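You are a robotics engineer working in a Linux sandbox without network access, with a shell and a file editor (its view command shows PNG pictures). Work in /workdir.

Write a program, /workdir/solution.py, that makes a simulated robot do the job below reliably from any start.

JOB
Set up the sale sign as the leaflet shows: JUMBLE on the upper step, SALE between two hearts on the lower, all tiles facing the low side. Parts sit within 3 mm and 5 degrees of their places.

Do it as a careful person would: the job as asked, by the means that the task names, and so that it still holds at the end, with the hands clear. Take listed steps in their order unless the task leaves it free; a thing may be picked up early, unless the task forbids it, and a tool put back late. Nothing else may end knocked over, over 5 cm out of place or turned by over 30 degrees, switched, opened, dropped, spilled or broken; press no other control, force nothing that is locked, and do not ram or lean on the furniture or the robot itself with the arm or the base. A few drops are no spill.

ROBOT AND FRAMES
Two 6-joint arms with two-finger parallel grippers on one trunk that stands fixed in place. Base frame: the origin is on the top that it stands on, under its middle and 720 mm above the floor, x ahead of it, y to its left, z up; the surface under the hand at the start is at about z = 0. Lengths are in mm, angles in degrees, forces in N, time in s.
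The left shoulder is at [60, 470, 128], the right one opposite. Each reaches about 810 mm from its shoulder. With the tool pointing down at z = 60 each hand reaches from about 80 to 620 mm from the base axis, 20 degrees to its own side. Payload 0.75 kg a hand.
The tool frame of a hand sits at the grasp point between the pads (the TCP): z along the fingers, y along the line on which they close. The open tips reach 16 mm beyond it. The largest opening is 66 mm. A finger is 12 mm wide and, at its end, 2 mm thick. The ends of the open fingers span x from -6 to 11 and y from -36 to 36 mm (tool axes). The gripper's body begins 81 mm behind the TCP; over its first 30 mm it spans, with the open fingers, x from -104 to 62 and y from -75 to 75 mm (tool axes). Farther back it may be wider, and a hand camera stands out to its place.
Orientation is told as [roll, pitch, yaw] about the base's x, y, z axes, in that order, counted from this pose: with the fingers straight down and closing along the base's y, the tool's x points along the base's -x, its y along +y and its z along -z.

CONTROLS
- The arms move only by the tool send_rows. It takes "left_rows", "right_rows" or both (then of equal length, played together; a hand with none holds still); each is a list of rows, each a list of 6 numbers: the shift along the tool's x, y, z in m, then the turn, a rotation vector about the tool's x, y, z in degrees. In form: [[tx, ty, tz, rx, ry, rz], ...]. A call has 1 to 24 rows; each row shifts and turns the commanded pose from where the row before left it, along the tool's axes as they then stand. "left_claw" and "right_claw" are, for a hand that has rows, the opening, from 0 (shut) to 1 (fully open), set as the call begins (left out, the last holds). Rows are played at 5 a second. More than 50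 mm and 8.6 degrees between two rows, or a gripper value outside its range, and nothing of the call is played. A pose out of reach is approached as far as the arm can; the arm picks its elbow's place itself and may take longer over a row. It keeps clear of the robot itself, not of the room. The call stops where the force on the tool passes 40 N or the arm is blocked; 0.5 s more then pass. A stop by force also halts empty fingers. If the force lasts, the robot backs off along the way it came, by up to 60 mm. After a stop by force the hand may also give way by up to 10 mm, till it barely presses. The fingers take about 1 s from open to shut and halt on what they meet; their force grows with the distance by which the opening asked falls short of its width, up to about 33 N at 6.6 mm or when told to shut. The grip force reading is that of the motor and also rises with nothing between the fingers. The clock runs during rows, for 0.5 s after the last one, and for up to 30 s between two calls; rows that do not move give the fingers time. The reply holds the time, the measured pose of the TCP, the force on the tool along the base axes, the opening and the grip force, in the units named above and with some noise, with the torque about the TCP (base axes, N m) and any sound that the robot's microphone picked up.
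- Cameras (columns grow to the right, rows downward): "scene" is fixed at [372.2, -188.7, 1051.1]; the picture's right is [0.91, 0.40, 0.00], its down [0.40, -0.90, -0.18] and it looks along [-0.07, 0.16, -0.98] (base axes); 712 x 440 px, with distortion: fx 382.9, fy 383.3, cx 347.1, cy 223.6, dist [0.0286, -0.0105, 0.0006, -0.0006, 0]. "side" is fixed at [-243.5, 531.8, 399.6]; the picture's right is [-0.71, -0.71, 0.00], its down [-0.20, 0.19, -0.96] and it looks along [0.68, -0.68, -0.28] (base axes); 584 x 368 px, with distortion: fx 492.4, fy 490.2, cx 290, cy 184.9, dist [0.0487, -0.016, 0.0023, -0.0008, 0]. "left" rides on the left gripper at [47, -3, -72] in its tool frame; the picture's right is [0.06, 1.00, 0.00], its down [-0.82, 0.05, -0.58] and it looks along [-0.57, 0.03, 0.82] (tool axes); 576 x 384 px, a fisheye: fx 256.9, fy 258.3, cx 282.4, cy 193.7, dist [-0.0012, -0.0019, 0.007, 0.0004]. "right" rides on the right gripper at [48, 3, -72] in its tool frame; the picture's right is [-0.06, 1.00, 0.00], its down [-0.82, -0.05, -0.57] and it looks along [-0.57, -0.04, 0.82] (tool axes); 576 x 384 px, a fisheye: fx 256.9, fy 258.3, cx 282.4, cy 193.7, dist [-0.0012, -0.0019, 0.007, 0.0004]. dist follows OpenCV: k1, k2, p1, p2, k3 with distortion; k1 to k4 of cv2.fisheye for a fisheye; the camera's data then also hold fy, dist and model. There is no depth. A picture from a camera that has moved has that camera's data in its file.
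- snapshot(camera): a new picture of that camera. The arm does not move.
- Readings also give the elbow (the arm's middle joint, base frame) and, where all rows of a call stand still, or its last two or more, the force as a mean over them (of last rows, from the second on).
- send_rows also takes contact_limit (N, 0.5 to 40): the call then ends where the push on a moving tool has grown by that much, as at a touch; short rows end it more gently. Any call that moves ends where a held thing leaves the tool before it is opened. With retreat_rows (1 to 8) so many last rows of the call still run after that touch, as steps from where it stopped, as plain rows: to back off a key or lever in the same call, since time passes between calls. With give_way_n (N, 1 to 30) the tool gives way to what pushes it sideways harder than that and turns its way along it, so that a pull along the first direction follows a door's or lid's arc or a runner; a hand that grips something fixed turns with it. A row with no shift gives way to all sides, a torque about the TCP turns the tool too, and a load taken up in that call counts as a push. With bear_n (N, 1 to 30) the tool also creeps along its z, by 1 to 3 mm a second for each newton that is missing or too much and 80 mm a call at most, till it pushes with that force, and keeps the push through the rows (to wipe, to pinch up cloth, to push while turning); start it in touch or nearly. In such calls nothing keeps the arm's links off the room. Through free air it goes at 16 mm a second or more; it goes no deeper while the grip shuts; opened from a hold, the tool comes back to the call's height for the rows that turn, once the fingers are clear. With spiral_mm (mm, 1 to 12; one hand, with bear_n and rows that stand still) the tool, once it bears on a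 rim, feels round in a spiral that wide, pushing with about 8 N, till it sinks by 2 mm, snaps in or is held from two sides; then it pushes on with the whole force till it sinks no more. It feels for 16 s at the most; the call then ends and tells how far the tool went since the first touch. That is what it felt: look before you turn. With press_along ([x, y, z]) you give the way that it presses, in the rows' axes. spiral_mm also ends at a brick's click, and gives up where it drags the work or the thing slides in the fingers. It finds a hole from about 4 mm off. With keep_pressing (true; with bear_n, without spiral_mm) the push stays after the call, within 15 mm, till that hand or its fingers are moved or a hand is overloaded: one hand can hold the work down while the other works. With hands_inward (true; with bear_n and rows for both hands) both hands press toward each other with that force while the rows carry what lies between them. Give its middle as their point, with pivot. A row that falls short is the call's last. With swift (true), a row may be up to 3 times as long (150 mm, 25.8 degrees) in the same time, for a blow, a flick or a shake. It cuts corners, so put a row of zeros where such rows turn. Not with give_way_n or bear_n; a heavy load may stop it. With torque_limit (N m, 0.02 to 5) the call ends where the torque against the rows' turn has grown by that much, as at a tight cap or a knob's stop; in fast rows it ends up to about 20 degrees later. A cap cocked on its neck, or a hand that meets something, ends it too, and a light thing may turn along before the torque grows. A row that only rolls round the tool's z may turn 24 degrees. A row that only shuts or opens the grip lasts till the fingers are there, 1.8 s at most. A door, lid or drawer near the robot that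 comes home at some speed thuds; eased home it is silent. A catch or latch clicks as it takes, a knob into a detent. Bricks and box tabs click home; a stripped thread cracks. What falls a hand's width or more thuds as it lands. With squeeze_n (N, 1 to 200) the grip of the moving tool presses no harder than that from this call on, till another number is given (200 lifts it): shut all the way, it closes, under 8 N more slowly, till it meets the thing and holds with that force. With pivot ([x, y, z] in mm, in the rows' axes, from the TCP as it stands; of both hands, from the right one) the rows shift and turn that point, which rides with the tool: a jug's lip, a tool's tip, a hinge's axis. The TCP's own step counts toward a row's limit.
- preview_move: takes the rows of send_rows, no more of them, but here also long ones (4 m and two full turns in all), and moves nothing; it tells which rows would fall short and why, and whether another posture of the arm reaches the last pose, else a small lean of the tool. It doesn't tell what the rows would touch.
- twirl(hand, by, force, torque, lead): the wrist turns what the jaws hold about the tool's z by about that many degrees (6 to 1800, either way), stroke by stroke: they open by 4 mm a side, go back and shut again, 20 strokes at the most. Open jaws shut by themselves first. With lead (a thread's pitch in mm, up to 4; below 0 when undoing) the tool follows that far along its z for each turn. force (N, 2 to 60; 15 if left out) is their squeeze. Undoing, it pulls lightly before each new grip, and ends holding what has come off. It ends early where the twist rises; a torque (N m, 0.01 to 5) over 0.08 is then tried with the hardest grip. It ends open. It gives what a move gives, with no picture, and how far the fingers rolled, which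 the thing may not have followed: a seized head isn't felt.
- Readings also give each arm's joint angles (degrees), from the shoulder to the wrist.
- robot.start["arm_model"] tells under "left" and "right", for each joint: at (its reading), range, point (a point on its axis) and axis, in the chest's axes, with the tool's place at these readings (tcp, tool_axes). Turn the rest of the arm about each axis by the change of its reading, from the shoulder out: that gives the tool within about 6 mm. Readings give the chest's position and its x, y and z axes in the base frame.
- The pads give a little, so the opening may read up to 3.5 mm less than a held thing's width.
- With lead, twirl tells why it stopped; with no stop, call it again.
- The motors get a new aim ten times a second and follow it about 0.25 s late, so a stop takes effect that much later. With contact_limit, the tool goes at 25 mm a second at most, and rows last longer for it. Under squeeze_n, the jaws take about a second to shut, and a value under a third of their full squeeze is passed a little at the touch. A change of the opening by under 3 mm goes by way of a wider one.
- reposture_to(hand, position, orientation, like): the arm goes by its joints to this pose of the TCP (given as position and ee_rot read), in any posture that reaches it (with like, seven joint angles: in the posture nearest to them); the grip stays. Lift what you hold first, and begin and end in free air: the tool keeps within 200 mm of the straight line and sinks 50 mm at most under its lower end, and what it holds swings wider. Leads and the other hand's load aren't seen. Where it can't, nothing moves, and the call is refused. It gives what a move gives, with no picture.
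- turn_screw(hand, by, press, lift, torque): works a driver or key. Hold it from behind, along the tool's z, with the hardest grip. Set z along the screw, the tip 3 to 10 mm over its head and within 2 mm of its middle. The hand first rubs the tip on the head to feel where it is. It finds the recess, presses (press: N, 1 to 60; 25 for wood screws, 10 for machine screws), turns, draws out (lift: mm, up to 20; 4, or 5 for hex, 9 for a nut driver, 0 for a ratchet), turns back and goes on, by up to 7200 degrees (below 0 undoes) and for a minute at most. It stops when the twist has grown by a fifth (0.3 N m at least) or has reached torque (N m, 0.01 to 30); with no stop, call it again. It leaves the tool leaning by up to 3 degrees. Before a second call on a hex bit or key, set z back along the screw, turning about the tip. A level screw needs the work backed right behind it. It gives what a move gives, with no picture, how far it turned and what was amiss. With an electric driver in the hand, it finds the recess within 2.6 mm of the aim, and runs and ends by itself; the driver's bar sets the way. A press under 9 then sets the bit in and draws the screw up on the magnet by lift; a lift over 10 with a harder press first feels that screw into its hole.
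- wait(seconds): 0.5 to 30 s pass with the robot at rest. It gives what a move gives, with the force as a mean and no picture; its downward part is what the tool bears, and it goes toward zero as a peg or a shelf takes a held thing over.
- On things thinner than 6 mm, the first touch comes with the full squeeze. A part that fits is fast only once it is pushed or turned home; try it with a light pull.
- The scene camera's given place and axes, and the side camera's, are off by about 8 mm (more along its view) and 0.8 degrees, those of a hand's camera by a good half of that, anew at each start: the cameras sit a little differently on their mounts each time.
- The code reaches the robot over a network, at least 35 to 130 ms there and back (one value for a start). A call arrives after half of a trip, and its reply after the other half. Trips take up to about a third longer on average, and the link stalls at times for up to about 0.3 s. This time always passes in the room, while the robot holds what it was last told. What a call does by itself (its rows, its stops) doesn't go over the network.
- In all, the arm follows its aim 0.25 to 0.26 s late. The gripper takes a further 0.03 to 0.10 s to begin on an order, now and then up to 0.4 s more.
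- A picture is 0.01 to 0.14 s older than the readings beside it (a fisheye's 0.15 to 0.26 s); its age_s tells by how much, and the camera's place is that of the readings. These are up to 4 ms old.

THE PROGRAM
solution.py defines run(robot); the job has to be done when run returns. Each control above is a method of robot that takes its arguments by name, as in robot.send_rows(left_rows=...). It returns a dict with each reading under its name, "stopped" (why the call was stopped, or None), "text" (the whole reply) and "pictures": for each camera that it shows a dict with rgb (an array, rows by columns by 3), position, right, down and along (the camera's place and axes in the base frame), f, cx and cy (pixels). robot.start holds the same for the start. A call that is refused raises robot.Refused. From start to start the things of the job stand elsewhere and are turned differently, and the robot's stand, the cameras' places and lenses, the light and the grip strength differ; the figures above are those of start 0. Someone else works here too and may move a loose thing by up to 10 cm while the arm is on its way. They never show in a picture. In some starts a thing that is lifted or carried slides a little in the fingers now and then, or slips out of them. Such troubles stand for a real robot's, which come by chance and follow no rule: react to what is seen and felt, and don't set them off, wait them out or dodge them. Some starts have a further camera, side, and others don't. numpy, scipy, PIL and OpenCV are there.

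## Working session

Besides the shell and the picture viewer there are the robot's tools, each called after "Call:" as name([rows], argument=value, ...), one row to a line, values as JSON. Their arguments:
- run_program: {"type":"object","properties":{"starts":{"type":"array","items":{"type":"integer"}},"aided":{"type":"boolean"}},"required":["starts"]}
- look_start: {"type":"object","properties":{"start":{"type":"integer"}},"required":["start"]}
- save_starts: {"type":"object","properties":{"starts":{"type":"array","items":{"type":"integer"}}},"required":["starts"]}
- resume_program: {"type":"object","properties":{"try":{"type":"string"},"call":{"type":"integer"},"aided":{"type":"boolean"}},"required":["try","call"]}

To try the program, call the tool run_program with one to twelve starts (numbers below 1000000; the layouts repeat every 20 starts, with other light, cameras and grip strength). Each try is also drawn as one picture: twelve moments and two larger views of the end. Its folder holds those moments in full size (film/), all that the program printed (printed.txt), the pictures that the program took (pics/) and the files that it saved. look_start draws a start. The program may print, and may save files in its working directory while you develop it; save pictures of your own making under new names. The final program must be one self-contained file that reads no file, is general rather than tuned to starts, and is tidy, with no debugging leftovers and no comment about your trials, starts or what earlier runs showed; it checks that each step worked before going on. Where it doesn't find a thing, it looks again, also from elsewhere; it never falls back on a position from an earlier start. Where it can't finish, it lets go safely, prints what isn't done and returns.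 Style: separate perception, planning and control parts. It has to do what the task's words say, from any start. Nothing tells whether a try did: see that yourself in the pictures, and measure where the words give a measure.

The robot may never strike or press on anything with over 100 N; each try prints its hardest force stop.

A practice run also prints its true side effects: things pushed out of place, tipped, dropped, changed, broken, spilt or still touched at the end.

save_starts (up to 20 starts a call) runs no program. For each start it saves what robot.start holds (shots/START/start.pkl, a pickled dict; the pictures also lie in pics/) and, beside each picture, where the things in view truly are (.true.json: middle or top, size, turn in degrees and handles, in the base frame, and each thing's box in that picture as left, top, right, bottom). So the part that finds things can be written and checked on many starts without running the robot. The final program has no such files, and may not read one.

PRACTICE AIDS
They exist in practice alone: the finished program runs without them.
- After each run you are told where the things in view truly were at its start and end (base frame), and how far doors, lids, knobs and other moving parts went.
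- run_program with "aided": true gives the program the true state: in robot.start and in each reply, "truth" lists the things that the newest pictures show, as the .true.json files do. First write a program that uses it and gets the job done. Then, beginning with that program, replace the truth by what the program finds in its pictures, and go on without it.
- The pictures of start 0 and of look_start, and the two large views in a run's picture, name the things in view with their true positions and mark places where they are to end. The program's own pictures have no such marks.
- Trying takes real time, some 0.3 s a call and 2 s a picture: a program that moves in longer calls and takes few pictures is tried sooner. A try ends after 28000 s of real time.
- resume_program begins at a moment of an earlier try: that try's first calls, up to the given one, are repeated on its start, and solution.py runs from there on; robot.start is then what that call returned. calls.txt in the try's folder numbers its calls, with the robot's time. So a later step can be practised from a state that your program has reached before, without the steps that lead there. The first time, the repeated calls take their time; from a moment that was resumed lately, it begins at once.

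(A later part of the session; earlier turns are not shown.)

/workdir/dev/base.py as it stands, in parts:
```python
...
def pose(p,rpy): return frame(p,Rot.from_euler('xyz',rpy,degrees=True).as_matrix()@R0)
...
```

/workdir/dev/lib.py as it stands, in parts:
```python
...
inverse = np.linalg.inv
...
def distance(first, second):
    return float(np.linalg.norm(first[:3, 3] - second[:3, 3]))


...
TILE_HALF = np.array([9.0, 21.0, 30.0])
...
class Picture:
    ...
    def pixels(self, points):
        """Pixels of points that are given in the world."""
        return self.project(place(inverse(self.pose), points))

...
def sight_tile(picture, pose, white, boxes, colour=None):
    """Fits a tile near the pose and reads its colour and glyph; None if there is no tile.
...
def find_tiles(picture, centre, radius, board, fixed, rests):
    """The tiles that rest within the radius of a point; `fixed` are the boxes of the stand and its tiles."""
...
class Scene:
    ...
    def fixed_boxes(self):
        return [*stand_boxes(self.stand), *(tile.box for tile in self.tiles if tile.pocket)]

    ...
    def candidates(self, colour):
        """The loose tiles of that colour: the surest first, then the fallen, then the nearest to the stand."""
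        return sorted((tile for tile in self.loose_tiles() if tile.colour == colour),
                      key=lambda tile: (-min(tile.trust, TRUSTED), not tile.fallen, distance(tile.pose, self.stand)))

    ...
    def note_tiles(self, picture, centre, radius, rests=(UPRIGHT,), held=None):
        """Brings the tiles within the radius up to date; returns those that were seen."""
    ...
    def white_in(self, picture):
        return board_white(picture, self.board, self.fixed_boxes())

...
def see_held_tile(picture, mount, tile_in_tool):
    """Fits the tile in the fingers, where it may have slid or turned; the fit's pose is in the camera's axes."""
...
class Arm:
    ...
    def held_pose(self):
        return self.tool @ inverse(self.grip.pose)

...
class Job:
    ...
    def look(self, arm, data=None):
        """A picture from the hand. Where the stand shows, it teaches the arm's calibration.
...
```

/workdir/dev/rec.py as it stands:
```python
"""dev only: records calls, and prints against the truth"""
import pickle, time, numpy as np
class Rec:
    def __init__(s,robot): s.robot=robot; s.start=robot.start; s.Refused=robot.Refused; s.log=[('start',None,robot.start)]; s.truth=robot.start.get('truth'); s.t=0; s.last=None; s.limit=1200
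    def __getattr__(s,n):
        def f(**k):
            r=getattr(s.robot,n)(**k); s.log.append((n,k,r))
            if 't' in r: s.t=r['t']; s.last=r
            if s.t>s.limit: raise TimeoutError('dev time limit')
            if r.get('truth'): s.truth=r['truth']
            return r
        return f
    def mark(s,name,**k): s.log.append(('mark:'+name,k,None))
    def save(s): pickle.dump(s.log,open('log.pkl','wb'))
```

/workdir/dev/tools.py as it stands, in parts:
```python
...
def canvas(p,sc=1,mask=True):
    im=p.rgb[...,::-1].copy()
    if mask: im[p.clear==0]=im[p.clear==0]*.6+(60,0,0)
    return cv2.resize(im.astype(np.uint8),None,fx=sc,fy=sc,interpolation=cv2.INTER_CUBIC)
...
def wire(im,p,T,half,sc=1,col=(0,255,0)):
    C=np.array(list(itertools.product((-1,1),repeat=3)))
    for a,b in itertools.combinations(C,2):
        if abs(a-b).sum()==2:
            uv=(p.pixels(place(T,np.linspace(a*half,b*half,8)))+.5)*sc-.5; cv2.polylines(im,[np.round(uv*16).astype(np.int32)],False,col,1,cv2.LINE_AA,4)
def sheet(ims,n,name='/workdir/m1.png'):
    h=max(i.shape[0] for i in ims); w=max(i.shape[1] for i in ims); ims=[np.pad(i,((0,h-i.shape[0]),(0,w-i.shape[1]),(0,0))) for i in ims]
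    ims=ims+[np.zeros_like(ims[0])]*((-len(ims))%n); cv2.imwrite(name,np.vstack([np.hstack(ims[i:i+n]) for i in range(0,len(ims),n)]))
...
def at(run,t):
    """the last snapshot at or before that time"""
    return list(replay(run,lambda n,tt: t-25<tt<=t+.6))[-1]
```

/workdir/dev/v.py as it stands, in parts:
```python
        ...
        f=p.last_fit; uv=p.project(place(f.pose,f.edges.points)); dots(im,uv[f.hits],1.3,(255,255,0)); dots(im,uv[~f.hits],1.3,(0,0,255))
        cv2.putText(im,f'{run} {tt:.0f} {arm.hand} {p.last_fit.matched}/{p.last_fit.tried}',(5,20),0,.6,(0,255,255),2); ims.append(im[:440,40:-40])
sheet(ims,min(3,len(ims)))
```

```bash
cd /workdir && cat dev/devrun.py && awk '$1>=560 && $1<=1345' runs/017_start170/out.txt | cut -c1-190 | grep -v "stray\|lacking" | head -150
```

```text
"""dev wrapper: runs lib.Job with diagnostics written to out.txt"""
import sys; sys.path.insert(0,'/workdir/dev')
import lib, traceback, builtins
from tools import *
from rec import Rec
F=None; RB=None
def log(*a): F.write(f'{RB.t:5.0f} '+' '.join(str(x) for x in a)+'\n'); F.flush()
def fmt(v): return ' '.join(f'{x:.1f}' for x in v)
def wrap(cls,name,before=None,after=None):
    f=getattr(cls,name)
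    def g(self,*a,**k):
        if before: before(self,*a,**k)
        r=f(self,*a,**k)
        if after: after(self,r,*a,**k)
        return r
    setattr(cls,name,g)
def snap(j): RB.mark('state',n=sum(e[0]=='snapshot' for e in RB.log),state=pickle.dumps((j.scene,{h:(a.calibration,a.joints,a.opening,a.grip,a.tile and j.scene.tiles.index(a.tile)) for h,a in j.arms.items()})))
def install():
    lib.print=lambda *a: (log('PRINT',*a),builtins.print(*a))
    wrap(Job,'get_bearings',after=lambda j,r: (log('bearings',len(j.scene.tiles),'tiles',[len(a.calibration.sightings) for a in j.arms.values()],' '.join(f'{t.colour[:3]}:{t.trust:.1f}/{t.face:.1f}' for t in j.scene.tiles)),setattr(j,'stand0',j.scene.stand)))
    wrap(Arm,'rest',after=lambda a,r: snap(JOB))
    def ini(j,r,*a):
        global JOB; JOB=j
    wrap(Job,'__init__',after=ini)
    def tk(j,arm,tile,grip): j._p=tile.pose
    wrap(Job,'take',before=tk,after=lambda j,r,arm,tile,grip: log('take',arm.hand,tile.colour,True,f'w{grip.width:.0f}/{arm.opening} moved',fmt(untwist(inverse(j._p)@tile.pose)[[0,1,5]]),'at',fmt(tile.pose[:3,3]),'off',fmt(untwist(inverse(grip.pose)@arm.grip.pose)[[0,2,4]])))
    def sh(j,arm): j._g=arm.grip.pose
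    wrap(Job,'sight_held',before=sh,after=lambda j,p,arm: log('  held',fmt(untwist(inverse(j._g)@arm.grip.pose)[[0,2,4]]),f'stand {p.last_fit.matched}/{p.last_fit.tried}',fmt(untwist(inverse(j.stand0)@j.scene.stand)[[0,1,5]]),'local',fmt(untwist(inverse(j.scene.stand)@p.stand)[:3]) if p.stand is not None else ''))
    cp=lib.corner_place; lib.corner_place=lambda *a: (log('  corner',fmt(cp(*a))),cp(*a))[1]
    wrap(Job,'study',after=lambda j,r,t: log('study',t.colour,f'{t.face:.1f} {t.top:.1f} trust {t.trust:.1f}',fmt(t.pose[:3,3])))
    wrap(Job,'drag',before=lambda j,arm,t,T: log('drag',arm.hand,t.colour,fmt(t.pose[:3,3]),'by',fmt((T[-1]-T[0])[:2,3]),'z',fmt(T[0][:3,2]*100)),after=lambda j,r,arm,t,T: log('  dragged to',fmt(t.pose[:3,3]),'truth',told(0,t.colour)))
    wrap(Job,'search',before=lambda j,c: log('search',c,j.scene.last_seen(c)),after=lambda j,r,c: log('  lacking',j.scene.lacking()))
    def told(s,c): return ' | '.join(f"{fmt(t['centre'])} size {fmt(t['size'])}" for t in RB.truth or [] if t['name'].startswith(c.replace('white','heart')))
    wrap(Scene,'note_stray',after=lambda s,r,ps,c,spot: log('  stray',c,len(ps),'spot',fmt(spot),'truth',told(s,c)))
    wrap(Scene,'add',after=lambda s,t,g: JOB.surveyed and log('  add',t.colour,fmt(t.pose[:3,3]),'up',fmt(t.pose[2,:3]),f'q{g.quality:.2f} face {t.face:.1f} top {t.top:.1f}'))
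    wrap(Job,'seek_stand',before=lambda j: log('seek_stand'),after=lambda j,r: log('  stand',fmt(j.scene.stand[:2,3])))
    wrap(Job,'set_down',after=lambda j,r,arm,g: log('set_down',fmt(g[:3,3])))
    wrap(Scene,'see_seated',after=lambda s,r,t,p: log('  sits',t.pocket.letter,r and sits_well(r),r and f'{r.quality:.2f} {fmt(untwist(r.pose))} glyph {r.face:.1f} {r.top:.1f}',f'stand {p.last_fit.matched}/{p.last_fit.tried}'))
def run(robot,main=None):
    global F,RB
    F=open('out.txt','w'); RB=Rec(robot); install()
    import os
    if os.path.exists('/workdir/dev/faults.json'):
        import faults; faults.install(log,fmt,RB)
    try: (main or lib.run)(RB)
    except Exception: traceback.print_exc(file=F); print('EXCEPTION')
    RB.save(); F.close()
  560   held 0.0 -0.0 -0.0 stand 184/189 -0.0 0.3 0.0 local -0.1 -0.1 0.3
  562   corner 3.3 4.2 6.3
  564   corner 0.5 0.8 -4.5
  565   corner 0.5 1.1 -13.2
  568   sits E True 0.91 0.2 0.0 0.6 -0.7 -0.3 -0.3 glyph 0.0 0.0 stand 223/276
  579 take left white True w18/17.1 moved -0.2 -0.3 0.4 at 320.7 207.9 43.0 off -0.3 -0.1 -0.2
  589   held 1.6 0.9 -1.3 stand 111/125 -0.2 0.5 -0.1 local -0.0 0.0 -0.5
  598 set_down 259.7 38.4 42.0
  615 take right white True w18/17.1 moved 0.6 -10.7 -0.6 at 252.0 33.9 41.2 off -1.3 -0.2 -0.2
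  619 PRINT Mishap: the right arm was stopped: stopped in row 10 (right hand): the held thing left the tool; the commanded pose is now the measured one
  621 search white [312.97  14.89 167.04]
  658   add white 275.1 57.3 23.0 up 1.0 0.0 -0.0 q0.98 face 2.0 top 0.0
  674 take left white True w42/41.0 moved -1.6 0.1 -0.0 at 275.5 57.9 21.4 off 1.4 0.9 -0.3
  682   held -0.4 1.0 0.3 stand 118/141 0.2 1.0 -0.0 local -0.1 0.0 0.5
  690 set_down 280.7 67.7 21.0
  720 take right white True w42/41.0 moved -1.3 -1.0 0.0 at 282.1 66.5 19.7 off 1.5 -2.7 0.0
  731   held -1.2 1.0 3.0 stand 48/57 -0.1 1.0 0.1 local -0.1 0.2 0.0
  740 set_down 259.7 38.4 42.0
  752 study white 6.0 2.0 trust 1.0 259.9 37.2 41.9
  764   add white 230.9 55.5 42.6 up 0.0 -0.0 1.0 q0.72 face 0.0 top 0.6
  764 PRINT Mishap: there is no room round the white tile
  788 take left white True w18/17.1 moved -0.4 -0.6 0.2 at 259.1 37.2 41.7 off -0.5 -0.4 0.1
  795   held 1.3 2.0 -1.3 stand 113/144 0.0 0.7 0.2 local 0.1 0.2 -0.0
  805 set_down 257.5 -21.5 42.0
  821 take right white True w18/17.1 moved 0.5 0.0 -0.3 at 259.2 -22.1 39.9 off -0.1 -2.5 -0.4
  824   held 0.4 4.3 0.0 stand 80/93 0.2 1.0 0.2 local 0.3 0.0 0.4
  828   held -0.0 -0.0 -0.0 stand 67/106 0.0 1.1 0.2 local -0.0 -0.2 0.1
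  830   corner 2.4 3.0 4.9
  832   corner 0.6 0.4 -4.2
  834   corner 0.7 0.4 -13.4
  837   sits heart True 0.93 0.7 0.3 -1.1 -1.5 -0.9 -0.0 glyph 0.0 0.0 stand 72/116
  849 study teal 7.1 6.5 trust 1.0 361.5 106.3 42.3
  849 FAULT teal believed at 431.9 141.1 not 361.5 106.3
  852 study teal 7.1 6.5 trust 0.7 431.9 141.1 42.3
  854 study teal 7.1 6.5 trust 0.3 431.9 141.1 42.3
  866 take right pink True w18/17.1 moved 0.1 0.2 1.0 at 459.1 -436.4 42.5 off 0.3 3.5 0.2
  879   held 0.7 -18.3 -3.7 stand 88/112 0.0 0.7 0.1 local -0.1 0.3 0.5
  883   held 0.8 -0.5 -0.8 stand 117/164 -0.1 0.8 0.0 local 0.1 -0.1 0.6
  884   corner 4.1 5.7 10.4
  886   corner 4.8 0.8 6.6
  892   held -2.1 2.7 7.7 stand 122/158 -0.3 0.8 -0.0 local 0.1 -0.1 0.7
  894   corner 3.4 5.6 11.1
  896   corner 3.3 -1.4 5.2
  902   held -2.7 6.4 8.2 stand 129/170 -0.3 0.8 -0.0 local 0.1 -0.1 0.5
  904   corner 5.6 4.9 13.1
  906   corner 6.0 -5.9 0.0
  912   held -6.6 4.4 18.7 stand 144/199 -0.2 0.8 -0.0 local 0.1 -0.2 0.6
  912 PRINT Mishap: the tile has slid too far in the fingers
  920   held -0.1 0.2 1.1 stand 141/183 -0.4 0.4 -0.0 local -0.1 -0.3 0.2
  928 set_down 254.3 -111.5 42.0
  939 take right pink True w18/17.1 moved 0.2 5.0 1.7 at 255.3 -105.5 41.7 off -1.0 1.1 0.2
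  942   held -0.2 1.1 -0.2 stand 78/109 0.2 1.0 -0.0 local 0.3 0.2 0.5
  946   held -0.0 -0.0 -0.1 stand 108/139 -0.2 1.0 0.0 local -0.0 -0.2 -0.1
  948   corner 3.5 3.5 10.7
  949   corner 5.0 -3.9 -1.6
  951   corner 3.7 -1.6 -6.8
  958   held -2.6 -8.9 14.9 stand 82/133 -0.1 1.0 0.0 local 0.2 -0.1 0.1
  960   corner 2.5 3.2 4.5
  962   corner -2.4 -1.3 -7.9
  963   corner 1.3 0.8 -12.3
  966   sits A False 0.81 0.5 1.0 9.9 0.3 -0.1 -0.2 glyph 0.0 0.0 stand 186/244
  974   sits A None None stand 177/257
  976   sits A True 0.62 1.5 -0.6 1.5 0.9 -1.0 -0.3 glyph 1.4 0.2 stand 258/319
  982 study blue 2.0 4.0 trust 0.6 241.3 -337.7 42.6
  994 take right blue True w18/17.1 moved -0.0 -0.3 -0.9 at 241.6 -337.9 43.5 off -1.1 1.6 -0.1
  999   held -0.4 1.4 -1.2 stand 75/129 0.2 1.5 -0.1 local -0.1 -0.4 0.3
 1003   held 0.2 1.4 -3.5 stand 108/153 -0.1 1.2 -0.1 local 0.0 -0.3 0.5
 1004   corner 11.9 6.3 23.2
 1006   corner 7.4 -3.8 4.6
 1012   held -1.2 5.0 15.6 stand 86/148 0.1 -1.4 -0.2 local 0.2 -1.2 -0.3
 1014   corner 4.4 4.5 11.0
 1016   corner 3.9 3.6 7.6
 1023   held 1.2 -9.0 -14.6 stand 109/195 -0.3 -1.4 -0.0 local -0.1 0.1 0.8
 1024   corner 4.3 7.4 6.6
 1026   corner -0.6 1.3 -1.2
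 1028   corner 5.0 0.9 4.8
 1035   held -5.7 -5.2 10.6 stand 87/163 -0.3 -1.4 -0.0 local 
 1037   corner 3.0 3.7 3.9
 1039   corner -3.5 -2.1 -5.7
 1041   corner 2.6 -1.6 0.7
 1042 PRINT Mishap: the tile did not go in
 1051   held -3.0 -14.4 -4.6 stand 154/212 -0.2 0.0 -0.0 local 0.0 1.0 0.0
 1060 set_down 253.2 -141.5 42.0
 1064   add blue 266.5 -133.6 42.0 up -0.0 0.0 1.0 q0.82 face 0.0 top 0.6
 1064 PRINT Mishap: the blue tile doesn't show where it was
 1071 PRINT Mishap: the blue tile doesn't show where it was
 1081 study blue 2.0 2.6 trust 0.8 266.6 -133.5 42.0
 1092 take right blue True w18/17.1 moved -0.1 -0.4 0.4 at 266.4 -133.7 42.5 off 0.7 0.4 0.3
 1096   held 0.4 -0.0 -0.9 stand 74/133 0.4 1.4 -0.2 local 0.2 0.1 0.5
 1099   held -0.8 1.8 3.7 stand 88/161 0.4 1.4 -0.2 local 
 1101   corner 9.0 4.6 21.3
 1103   corner 6.5 3.0 9.4
 1109   held 3.0 6.7 16.1 stand 94/183 0.4 1.4 -0.2 local 
 1109 PRINT Mishap: the tile has slid too far in the fingers
 1116   held 0.1 6.1 -5.4 stand 138/159 0.1 1.0 -0.1 local -0.2 -0.2 -0.2
 1124 set_down 253.2 -141.5 42.0
 1134 take right blue True w18/17.1 moved -0.1 -6.2 0.3 at 250.1 -145.8 42.5 off 0.8 1.7 0.2
 1138   held 0.4 1.6 -0.6 stand 79/132 0.2 1.4 -0.1 local 0.1 -0.0 0.4
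 1142   held -0.8 1.9 3.2 stand 91/145 -0.2 -1.2 -0.1 local -0.1 -1.3 0.4
 1143   corner 8.7 6.3 21.1
 1145   corner 5.5 2.4 8.4
 1151   held 1.0 -6.0 17.8 stand 97/173 -0.2 -2.3 0.0 local 0.1 -0.6 0.3
 1153   corner 2.4 4.3 4.9
 1155   corner -1.0 -1.1 -4.2
 1156   corner 3.6 -2.7 -0.7
 1164   held -2.6 7.1 13.6 stand 134/229 -0.1 -1.4 0.1 local 0.1 0.6 0.9
 1164 PRINT Mishap: the tile has slid too far in the fingers
 1171   held 0.4 0.2 2.3 stand 113/173 -0.1 -0.1 -0.1 local -0.0 0.8 0.2
 1179 set_down 253.2 -141.5 42.0
 1185 PRINT Mishap: the blue tile doesn't show where it was
 1187 search blue [ 252.36 -141.2    42.  ]
 1210   add blue 255.4 -95.5 33.0 up -0.0 -1.0 0.0 q1.00 face 1.8 top 1.8
 1210   add white 228.7 -47.8 20.1 up 1.0 0.0 0.0 q0.71 face 1.9 top 0.0
 1232 take right blue True w18/17.1 moved -0.1 0.0 -0.3 at 255.5 -95.4 32.3 off -0.6 -1.9 -0.2
 1237   held 0.2 2.9 -0.2 stand 75/120 0.1 1.0 -0.2 local -0.1 -0.4 -0.6
 1244 set_down 253.2 -141.5 33.0
 1256 take right blue True w18/17.1 moved 0.3 0.1 -0.4 at 254.1 -140.9 32.9 off -0.6 -2.1 -0.4
 1264   held -1.1 1.7 0.5 stand 139/212 0.8 1.0 -0.1 local 0.2 0.4 -0.0
 1274 set_down 253.2 -141.5 42.0
 1284 take right blue True w18/17.1 moved -0.1 -0.5 0.6 at 251.4 -140.2 42.7 off -0.4 -0.6 -0.3
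 1289   held 0.2 1.8 -0.6 stand 81/134 0.5 1.4 0.1 local -0.3 0.2 0.5
 1293   held -0.3 1.3 2.1 stand 90/157 0.5 1.4 0.1 local 
 1294   corner 9.5 3.8 20.2
 1296   corner 7.7 3.4 9.6
 1302   held 3.7 -8.6 18.1 stand 91/170 0.5 1.4 0.1 local 
 1304   corner 2.7 1.5 2.9
 1306   corner 0.6 -1.5 -5.2
 1308   corner 1.7 -4.5 -4.4
 1315   held -6.7 -7.4 14.0 stand 153/233 0.2 1.1 0.0 local 0.0 -0.4 0.5
 1317   corner 2.7 4.4 4.0
 1318   corner -3.0 -2.1 -9.2
 1320   corner 2.1 -1.2 -7.0
 1328   held 3.6 -7.6 7.1 stand 157/216 0.1 1.0 0.0 local 0.0 -0.1 0.4
 1329   corner 3.9 4.1 4.0
 1331   corner -3.6 -2.7 -9.8
 1333   corner -1.1 2.3 -14.6
 1336   sits L None None stand 196/272
 1344   sits L None None stand 154/246
```

```bash
cd /workdir/dev && cat > t31.py <<'E'
# pictures with believed (green), refitted held (magenta) and true (red) tiles
from tools import *
ims=[]
for a in sys.argv[1:]:
    run,ts=a.split(':')
    for t in ts.split(','):
        n,tt,j,arm,d,tr=at(run,float(t)); p=j.look(arm,d); im=canvas(p,1.3,False)
        for x in j.scene.tiles:
            if x is not arm.tile and not x.pocket and distance(x.pose,p.pose)<260: wire(im,p,x.pose,TILE_HALF,1.3)
        if arm.tile:
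            wire(im,p,arm.held_pose,TILE_HALF,1.3)
            f=see_held_tile(p,arm.calibration.mount,inverse(arm.grip.pose)); wire(im,p,p.pose@f.pose,TILE_HALF,1.3,(255,0,255))
            print(tt,'held',arm.tile.colour,arm.held_pose[:3,3],'fit',(p.pose@f.pose)[:3,3],f.matched,f.tried)
        for x in tr or []:
            if 'tile' in x['name'] and np.linalg.norm(np.array(x['centre'])-p.eye)<200: print('   ',tt,x['name'],x['centre'],x['size'],x.get('yaw'))
        cv2.putText(im,f'{run} {tt:.0f} {arm.hand}',(5,20),0,.6,(0,255,255),2); ims.append(im[:440,40:-40])
sheet(ims,min(3,len(ims)))
E
python t31.py 017_start170:612,879,883,892,902,1003
```

```text
    609.0 red letter tile [395.0, 10.0, 106.0] [42.0, 18.0, 60.0] -90.0
    609.0 heart tile [258.0, 38.0, 42.0] [42.0, 18.0, 60.0] -150.0
    609.0 purple letter tile [346.0, -42.0, 49.0] [42.0, 18.0, 60.0] 12.0
878.9 held pink [331.64 -93.01 177.  ] fit [336.92 -90.57 159.68] 63 71
    878.9 yellow letter tile [395.0, -86.0, 106.0] [42.0, 18.0, 60.0] -90.0
    878.9 green letter tile [395.0, -134.0, 106.0] [42.0, 18.0, 60.0] -90.0
    878.9 purple letter tile [395.0, -230.0, 106.0] [42.0, 18.0, 60.0] -90.0
    878.9 pink letter tile [338.0, -89.0, 159.0] [42.0, 18.0, 60.0] -88.0
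    878.9 blue letter tile [395.0, -182.0, 106.0] [42.0, 18.0, 60.0] -90.0
882.7 held pink [333.   -91.86  99.25] fit [333.24 -91.44  98.98] 62 71
    882.7 orange letter tile [395.0, -38.0, 106.0] [42.0, 18.0, 60.0] -90.0
    882.7 yellow letter tile [395.0, -86.0, 106.0] [42.0, 18.0, 60.0] -90.0
    882.7 green letter tile [395.0, -134.0, 106.0] [42.0, 18.0, 60.0] -90.0
    882.7 purple letter tile [395.0, -230.0, 106.0] [42.0, 18.0, 60.0] -90.0
    882.7 pink letter tile [334.0, -90.0, 98.0] [42.0, 18.0, 60.0] -86.0
    882.7 blue letter tile [395.0, -182.0, 106.0] [42.0, 18.0, 60.0] -90.0
    882.7 purple letter tile [347.0, -44.0, 49.0] [42.0, 18.0, 60.0] 11.0
892.3 held pink [330.64 -91.54  97.89] fit [329.66 -90.22 100.5 ] 58 71
    892.3 orange letter tile [395.0, -38.0, 106.0] [42.0, 18.0, 60.0] -90.0
    892.3 yellow letter tile [395.0, -86.0, 106.0] [42.0, 18.0, 60.0] -90.0
    892.3 green letter tile [395.0, -134.0, 106.0] [42.0, 18.0, 60.0] -90.0
    892.3 purple letter tile [395.0, -230.0, 106.0] [42.0, 18.0, 60.0] -90.0
    892.3 pink letter tile [330.0, -89.0, 100.0] [42.0, 18.0, 60.0] -83.0
    892.3 blue letter tile [395.0, -182.0, 106.0] [42.0, 18.0, 60.0] -90.0
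    892.3 purple letter tile [349.0, -41.0, 49.0] [42.0, 18.0, 60.0] 9.0
902.2 held pink [329.88 -91.9   97.78] fit [327.62 -92.04 103.54] 46 56
    902.2 orange letter tile [395.0, -38.0, 106.0] [42.0, 18.0, 60.0] -90.0
    902.2 yellow letter tile [395.0, -86.0, 106.0] [42.0, 18.0, 60.0] -90.0
    902.2 green letter tile [395.0, -134.0, 106.0] [42.0, 18.0, 60.0] -90.0
    902.2 purple letter tile [395.0, -230.0, 106.0] [42.0, 18.0, 60.0] -90.0
    902.2 pink letter tile [329.0, -90.0, 101.0] [42.0, 18.0, 60.0] -82.0
    902.2 blue letter tile [395.0, -182.0, 106.0] [42.0, 18.0, 60.0] -90.0
    902.2 purple letter tile [350.0, -41.0, 49.0] [42.0, 18.0, 60.0] 8.0
1003.0 held blue [ 334.8  -139.28  110.25] fit [ 334.19 -140.3   111.62] 64 71
    1003.0 yellow letter tile [395.0, -86.0, 106.0] [42.0, 18.0, 60.0] -90.0
    1003.0 green letter tile [395.0, -134.0, 106.0] [42.0, 18.0, 60.0] -90.0
    1003.0 blue letter tile [337.0, -139.0, 111.0] [42.0, 18.0, 60.0] -88.0
    1003.0 purple letter tile [395.0, -230.0, 106.0] [42.0, 18.0, 60.0] -90.0
    1003.0 pink letter tile [340.0, -100.0, 61.0] [42.0, 18.0, 60.0] 95.0
    1003.0 blue letter tile [395.0, -182.0, 106.0] [42.0, 18.0, 60.0] -90.0
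```

View /workdir/m1.png

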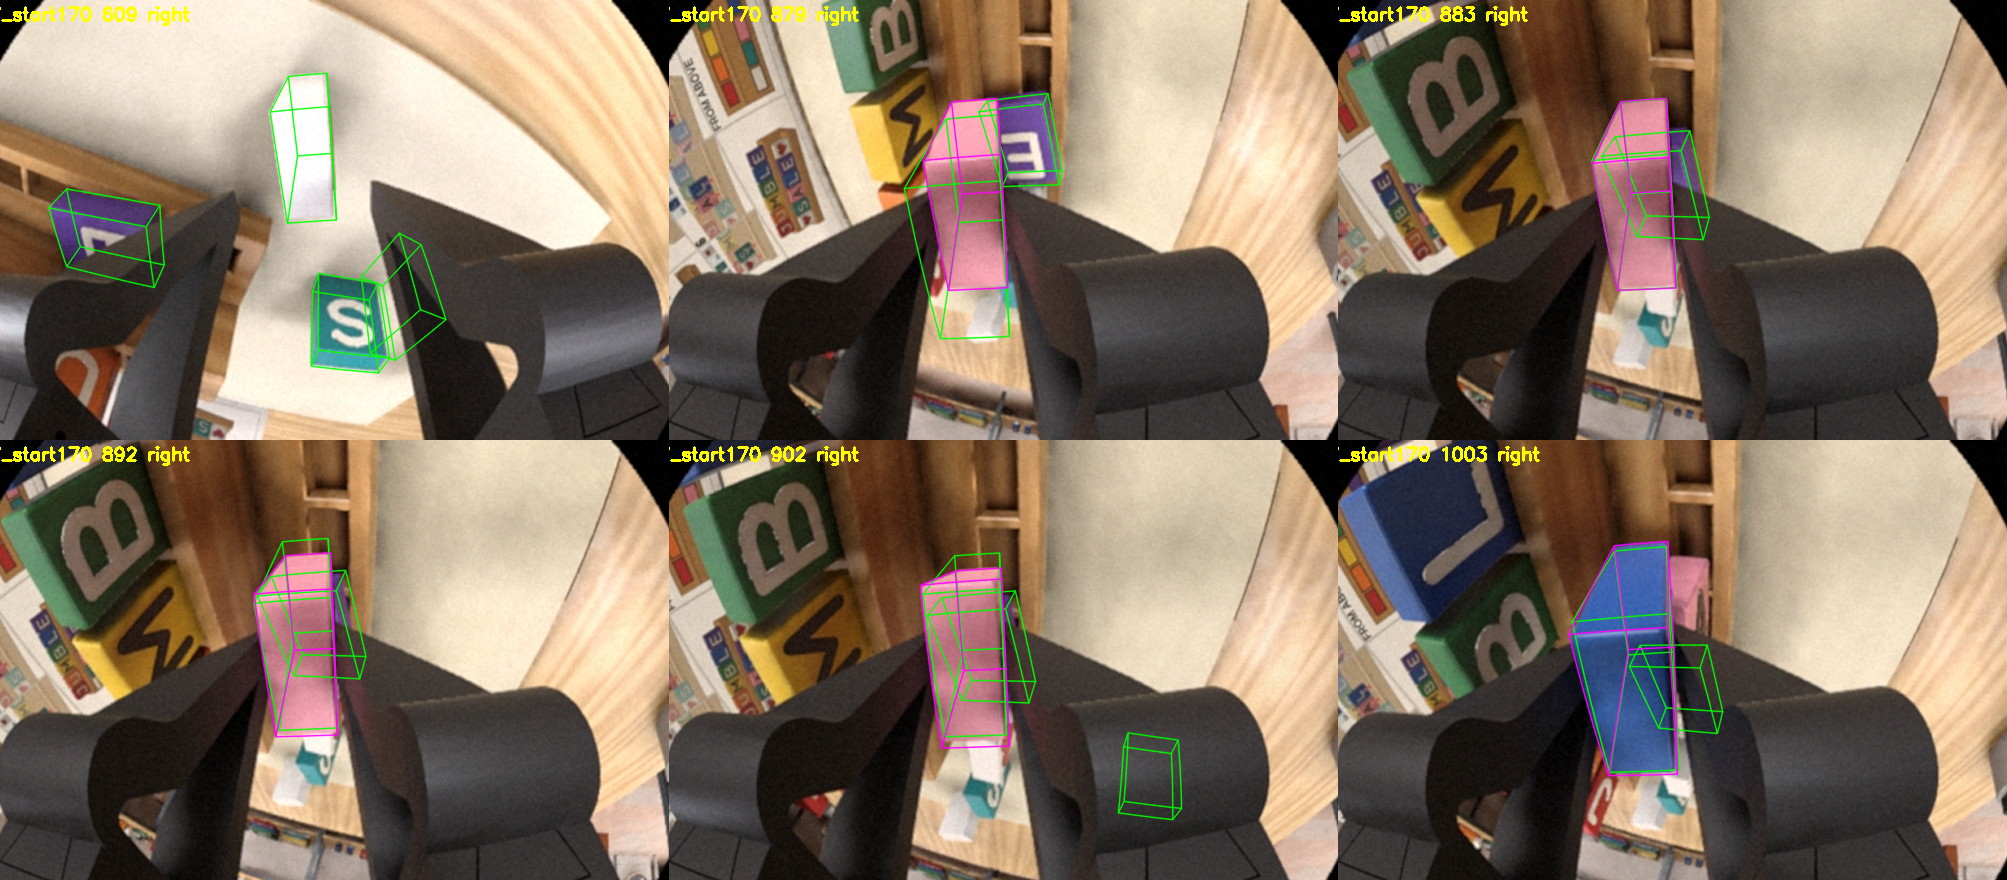

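```bash
cd /workdir && python - <<'E'
import glob,re,numpy as np
q=[];bad=[];none=0
for f in sorted(glob.glob('runs/01[0267]_start*/out.txt')):
    for l in open(f):
        if ' sits ' in l:
            w=l.split()
            if w[3]=='True': q.append((float(w[4]),f.split('/')[1],w[0],w[2]))
            elif w[3]=='False': bad.append((f.split('/')[1],l.strip()[:90]))
            else: none+=1
s=np.array([x[0] for x in q]); print(len(s),none,np.percentile(s,[0,1,2,5,10,25,50]))
print([x for x in q if x[0]<0.7])
for b in bad: print(b)
E
cd dev && python t31.py 017_start170:966,974,976 >/dev/null
```

```text
1043 9 [0.62 0.76 0.78 0.83 0.86 0.9  0.94]
[(0.67, '012_start117', '132', 'U'), (0.67, '017_start169', '236', 'U'), (0.62, '017_start170', '976', 'A')]
('012_start119', '148   sits U False 0.81 -0.6 1.8 5.7 0.9 -0.1 1.5 glyph 0.0 0.0 stand 199/228')
('016_start167', '1000   sits E False 0.88 -0.2 0.1 -1.8 -0.3 3.9 -0.2 glyph 1.7 -1.7 stand 209/244')
('016_start167', '1002   sits E False 0.88 -0.3 -0.2 -1.0 0.2 3.2 0.1 glyph 2.0 -2.0 stand 237/288')
('016_start167', '1005   sits E False 0.91 0.0 -0.0 -1.5 -1.6 2.7 -0.0 glyph 1.6 -1.6 stand 214/248')
('016_start167', '1009   sits E False 0.87 -0.1 -0.3 -2.0 0.9 2.2 0.4 glyph 1.1 -1.1 stand 270/351')
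('017_start170', '966   sits A False 0.81 0.5 1.0 9.9 0.3 -0.1 -0.2 glyph 0.0 0.0 stand 186/244')
```

View /workdir/m1.png

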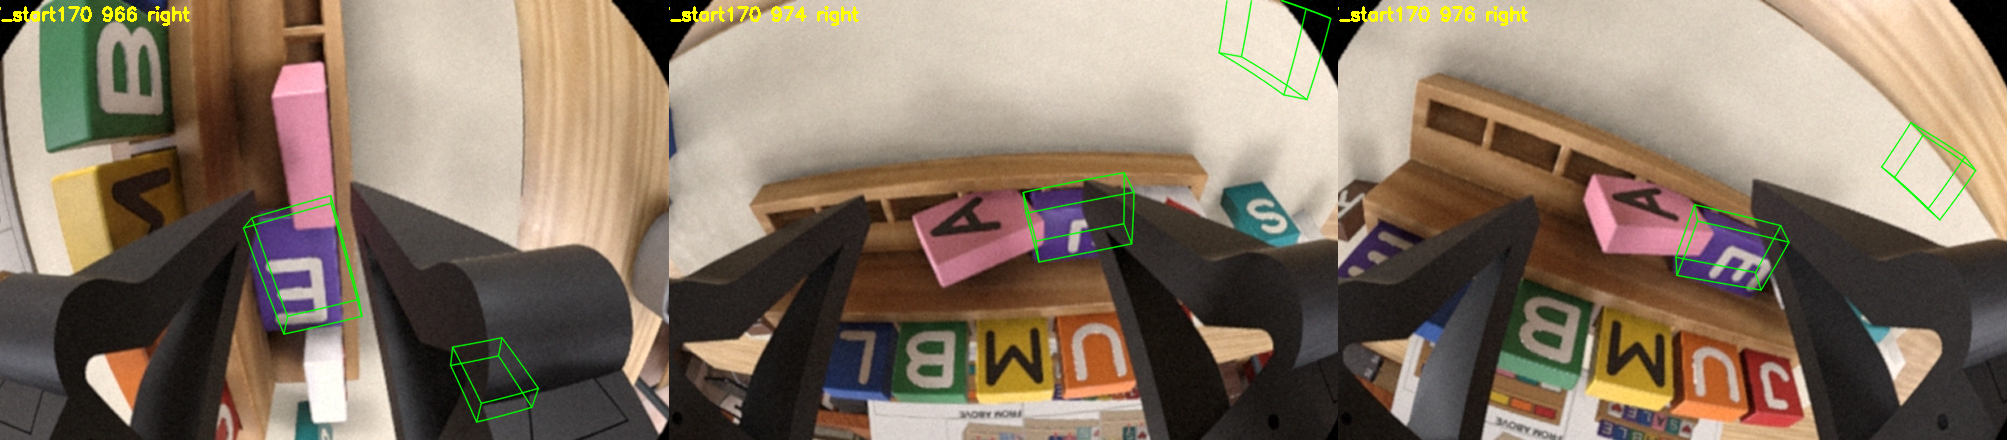

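```bash
cd /workdir && python - <<'E'
import glob,re,numpy as np
for f in sorted(glob.glob('runs/01[02467]_start*/out.txt')):
    prev=''; out=[]
    for l in open(f):
        w=l.split()
        if len(w)>4 and w[1]=='held' and prev.split()[1:2]==['take']:
            v=[float(x) for x in w[2:5]]
            if abs(v[0])>4 or abs(v[1])>5.5 or abs(v[2])>6: out.append((w[0],prev.split()[3],v))
        if 'left the tool' in l and 'injected' not in l: out.append((w[0],'DROP'))
        prev=l
    if out: print(f.split('/')[1],out)
E
cd dev && cat > t32.py <<'E'
from tools import *
run,T,col=sys.argv[1].split(':')
n,tt,j,arm,d,tr=at(run,float(T)); p=j.look(arm,d); sc=j.scene
tile=min(sc.candidates(col),key=lambda t:distance(t.pose,p.pose)); before=tile.pose.copy()
im=canvas(p,4,False); im0=im.copy(); wire(im,p,before,TILE_HALF,4)
w=sc.white_in(p); boxes=sc.fixed_boxes()
for s in find_tiles(p,before[:3,3],110,sc.board,boxes,tile.rests): print('found',s.colour,s.pose[:3,3],round(s.quality,2),round(s.precision,2))
s=sight_tile(p,before,w,boxes,col); print('from belief',s and (s.pose[:3,3],s.quality))
sc.note_tiles(p,before[:3,3],110,tile.rests); print(before[:3,3],tile.pose[:3,3]); wire(im,p,tile.pose,TILE_HALF,4,(255,0,255))
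c=(p.pixels(before[None,:3,3])[0]*4).astype(int); sl=np.s_[max(c[1]-380,0):c[1]+380,c[0]-300:c[0]+300]
sheet([im0[sl],im[sl]],2)
E
python t32.py 017_start170:612:white
```

```text
010_start36 [('492', 'teal', [0.4, 6.1, 1.2])]
010_start40 [('312', 'purple', [0.7, -5.6, -0.4])]
010_start42 [('212', 'green', [0.4, -7.2, -0.6])]
010_start43 [('516', 'pink', [-0.5, -7.7, 0.1])]
014_start141 [('198', 'orange', [-6.2, 1.7, -0.1])]
014_start142 [('394', 'DROP')]
014_start143 [('922', 'pink', [-0.1, -9.2, -1.6])]
014_start145 [('127', 'orange', [-1.9, -6.7, -1.8]), ('462', 'pink', [0.4, -6.5, -0.6])]
014_start147 [('97', 'red', [-6.4, 7.2, -3.6]), ('127', 'orange', [-3.6, 8.0, -0.1]), ('157', 'yellow', [-2.3, 9.1, 1.4]), ('300', 'blue', [-2.2, 8.8, 1.0]), ('585', 'white', [-2.2, 9.9, 2.1]), ('868', 'white', [0.8, 6.0, 0.4])]
014_start153 [('634', 'pink', [3.7, -15.6, -9.0]), ('711', 'purple', [0.6, -15.8, -1.9])]
014_start156 [('503', 'white', [3.1, -10.1, -3.7])]
016_start161 [('1053', 'purple', [-3.0, -12.2, -0.5])]
016_start164 [('412', 'blue', [3.9, -2.9, -7.7])]
016_start166 [('751', 'purple', [0.6, -9.2, -1.1])]
017_start170 [('354', 'green', [1.0, -17.1, -0.9]), ('619', 'DROP'), ('879', 'pink', [0.7, -18.3, -3.7])]
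017_start174 [('234', 'orange', [-6.4, 8.1, -0.8]), ('373', 'green', [-2.2, 7.2, 1.8]), ('1076', 'white', [-1.7, 9.3, 1.1])]
found white [252.04  33.91  41.24] 0.73 13.75
found teal [349.83  91.29  42.75] 0.61 0.98
from belief (array([261.13,  38.63,  40.77]), 0.9014084507042254)
[261.23  39.42  42.  ] [252.04  33.91  41.24]
```

View /workdir/m1.png

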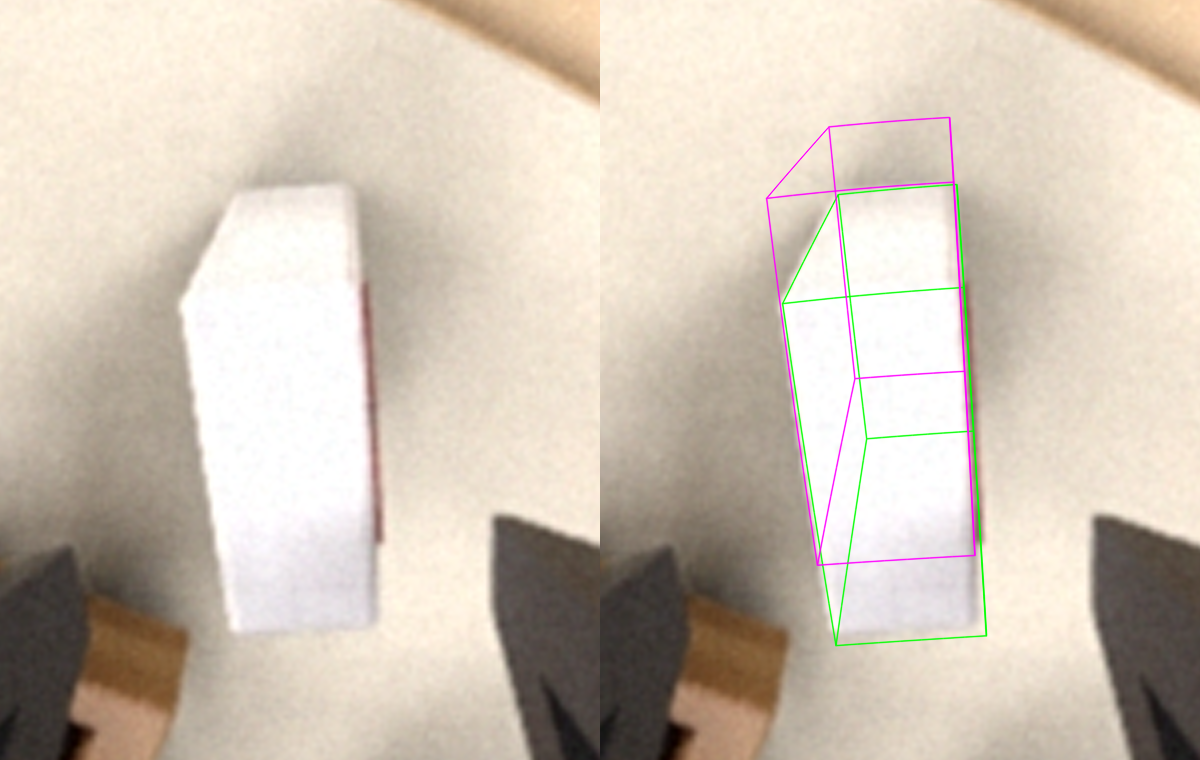

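```bash
cd /workdir && grep -n "class Pocket" -B2 -A28 src/20_model.py && cat dev/ed.py && cat src/60_control.py | sed -n 1,330p
```

```text
32-
33-@dataclass(frozen=True)
34:class Pocket:
35-    step: Step
36-    index: int
37-    letter: str
38-    colour: str
39-
40-    def __str__(self):
41-        return f"{self.letter} in pocket {self.index + 1} of the {self.step.name} step"
42-
43-    @property
44-    def mouth(self):
45-        """The middle of the opening, in the stand's frame."""
46-        return np.array([self.step.pocket_x, (2.5 - self.index) * POCKET_PITCH, self.step.top])
47-
48-    @property
49-    def seat(self):
50-        """The pose of a tile that is home, in the stand's frame."""
51-        return frame(self.mouth + [0, 0, TILE_HALF[2] - POCKET_DEPTH])
52-
53-
54-COLOUR_OF = {"J": "red", "U": "orange", "M": "yellow", "B": "green", "L": "blue", "E": "purple",
55-             "S": "teal", "A": "pink", "heart": "white"}
56-
57-# In the order of the leaflet's steps.
58-POCKETS = [Pocket(step, index, letter, COLOUR_OF[letter])
59-           for step, letters in ((UPPER, "JUMBLE"), (LOWER, ["heart", *"SALE", "heart"]))
60-           for index, letter in enumerate(letters)]
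61-
62-
def sub(f,a,b):
    f='/workdir/'+f; s=open(f).read(); assert s.count(a)==1,(f,a,s.count(a)); open(f,'w').write(s.replace(a,b))
def between(f,a,b,new):
    f='/workdir/'+f; s=open(f).read(); assert s.count(a)==1,(f,a,s.count(a)); i=s.index(a); j=s.index(b,i+len(a)) if b else len(s); open(f,'w').write(s[:i]+new+s[j:])
# ======================================================================================
# Control
# ======================================================================================

class Mishap(Exception):
    """A step did not go as planned."""


class GiveUp(Exception):
    """The job cannot go on."""


class Arm:
    """One arm, moved by joint angles. Its joints sag and trail their aim by friction, which is made up for."""

    STILL = [0.0] * 6

    def __init__(self, robot, hand):
        self.robot, self.hand = robot, hand
        self.kinematics = Kinematics(robot.start, hand)
        self.read(robot.start)
        self.lag_errors = np.zeros((2, 6))
        self.aim = self.joints - 0.7 * self.lags(self.joints).mean(0)
        self.tile, self.grip = None, None
        given_mount = inverse(tool_reading(robot.start, hand)) @ Picture(robot.start["pictures"][hand]).pose
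        self.calibration = Calibration(self.kinematics, given_mount)

    def read(self, reply):
        self.joints = self.kinematics.joints(tool_reading(reply, self.hand))
        self.opening, self.time = reply[f"{self.hand}_width"], reply["t"]

    def lags(self, joints):
        """Reading less aim, of joints that rise and of joints that fall."""
        upper_arm, forearm = joints[1] + heading(self.kinematics.upper_arm[[2, 0]]), joints[1] + joints[2]
        load = np.sin(np.radians([upper_arm, forearm])) @ [1, 0.65]
        sag = np.array([0, 1.06 * load, 0.22, 0, 0.11, 0])
        friction = np.array([0.19, 0.55 + 0.52 * abs(load), 0.51, 0.15, 0.3, 0.23])
        return [sag - friction, sag + friction] + self.lag_errors

    @property
    def tool(self):
        return self.calibration.tool(self.joints)

    @property
    def held_pose(self):
        return self.tool @ inverse(self.grip.pose)

    def rest(self):
        self.read(self.robot.wait(seconds=0.5))

    def spans(self, width):
        """Whether the shut fingers stand as far apart as on a thing of that width."""
        return abs(self.opening - (width - 1.5)) < 3.5

    def picture(self, data=None):
        """A picture by the hand's camera, taken once the arm is at rest; or the given one."""
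        if data is None:
            self.rest()
            data = self.robot.snapshot(camera=self.hand)["pictures"][self.hand]
        picture = Picture(data)
        picture.joints, picture.pose = self.joints, self.calibration.camera(self.joints)
        picture.mask_fingers(self.calibration.mount, self.opening)
        return picture

    def send(self, rows, opening=None, **options):
        """Plays the rows; returns why they were stopped, or None."""
        if opening is not None:
            options[f"{self.hand}_claw"] = float(np.clip(opening / FULL_OPENING, 0, 1))
        for first in range(0, len(rows), 24):
            try:
                reply = self.robot.send_rows(**{f"{self.hand}_rows": rows[first:first + 24]}, **options)
            except self.robot.Refused as refusal:
                raise GiveUp(f"the robot refused a move: {refusal}") from refusal
            self.read(reply)
            if reply["stopped"]:
                self.aim = self.joints
                return reply["stopped"]
            if "out of reach" in reply["text"]:
                self.aim = self.joints - self.lags(self.joints).mean(0)
                return "a pose was out of reach"
        return None

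    def rows_through(self, aims):
        rows = []
        for start, end in zip([self.aim, *aims], aims):
            for count in itertools.count(1):
                poses = self.kinematics.tool(np.linspace(start, end, count + 1))
                steps = untwist(inverse(poses[:-1]) @ poses[1:])
                if np.linalg.norm(steps[:, :3], axis=1).max() < 45 and np.linalg.norm(steps[:, 3:], axis=1).max() < 8.4:
                    break
            rows += (steps * [0.001, 0.001, 0.001, 1, 1, 1]).tolist()
        return rows

    def follow(self, path, opening=None, touching=False):
        """Moves through the joint angles. A joint that has nowhere to go keeps its aim."""
        aims, aim, at, run = [], self.aim, self.joints, np.zeros(6)
        for joints in path:
            step = np.where(np.abs(joints - at) > 0.08, joints - at, 0)
            at, run = at + step, np.where(run * step < 0, step, run + step)
            aim = np.where(step != 0, joints - np.where(step > 0, *self.lags(joints)), aim)
            aims.append(aim)
        rows = self.rows_through(aims)
        self.aim = aim
        stopped = self.send(rows, opening)
        if stopped:
            raise Mishap(f"the {self.hand} arm was stopped: {stopped}")
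        if not touching:
            news = np.clip(self.joints - aim - self.lags(self.joints), -1, 1) * [run > 0.6, run < -0.6]
            self.lag_errors = np.clip(self.lag_errors + 0.2 * news, -0.8, 0.8)

    def settle(self, tool, tolerance=2.0, tries=2):
        """Closes in on a nearby tool pose, moving only the joints that are well off."""
        goal = self.calibration.joints(tool)
        for _ in range(tries):
            if is_near(self.tool, tool, tolerance, tolerance):
                break
            off = np.abs(goal - self.joints) > np.array([0.15, 0.15, 0.2, 0.3, 0.3, 0.6])
            self.follow([np.where(off, goal, self.joints)])

    def set_opening(self, opening):
        self.send([self.STILL], opening)
```

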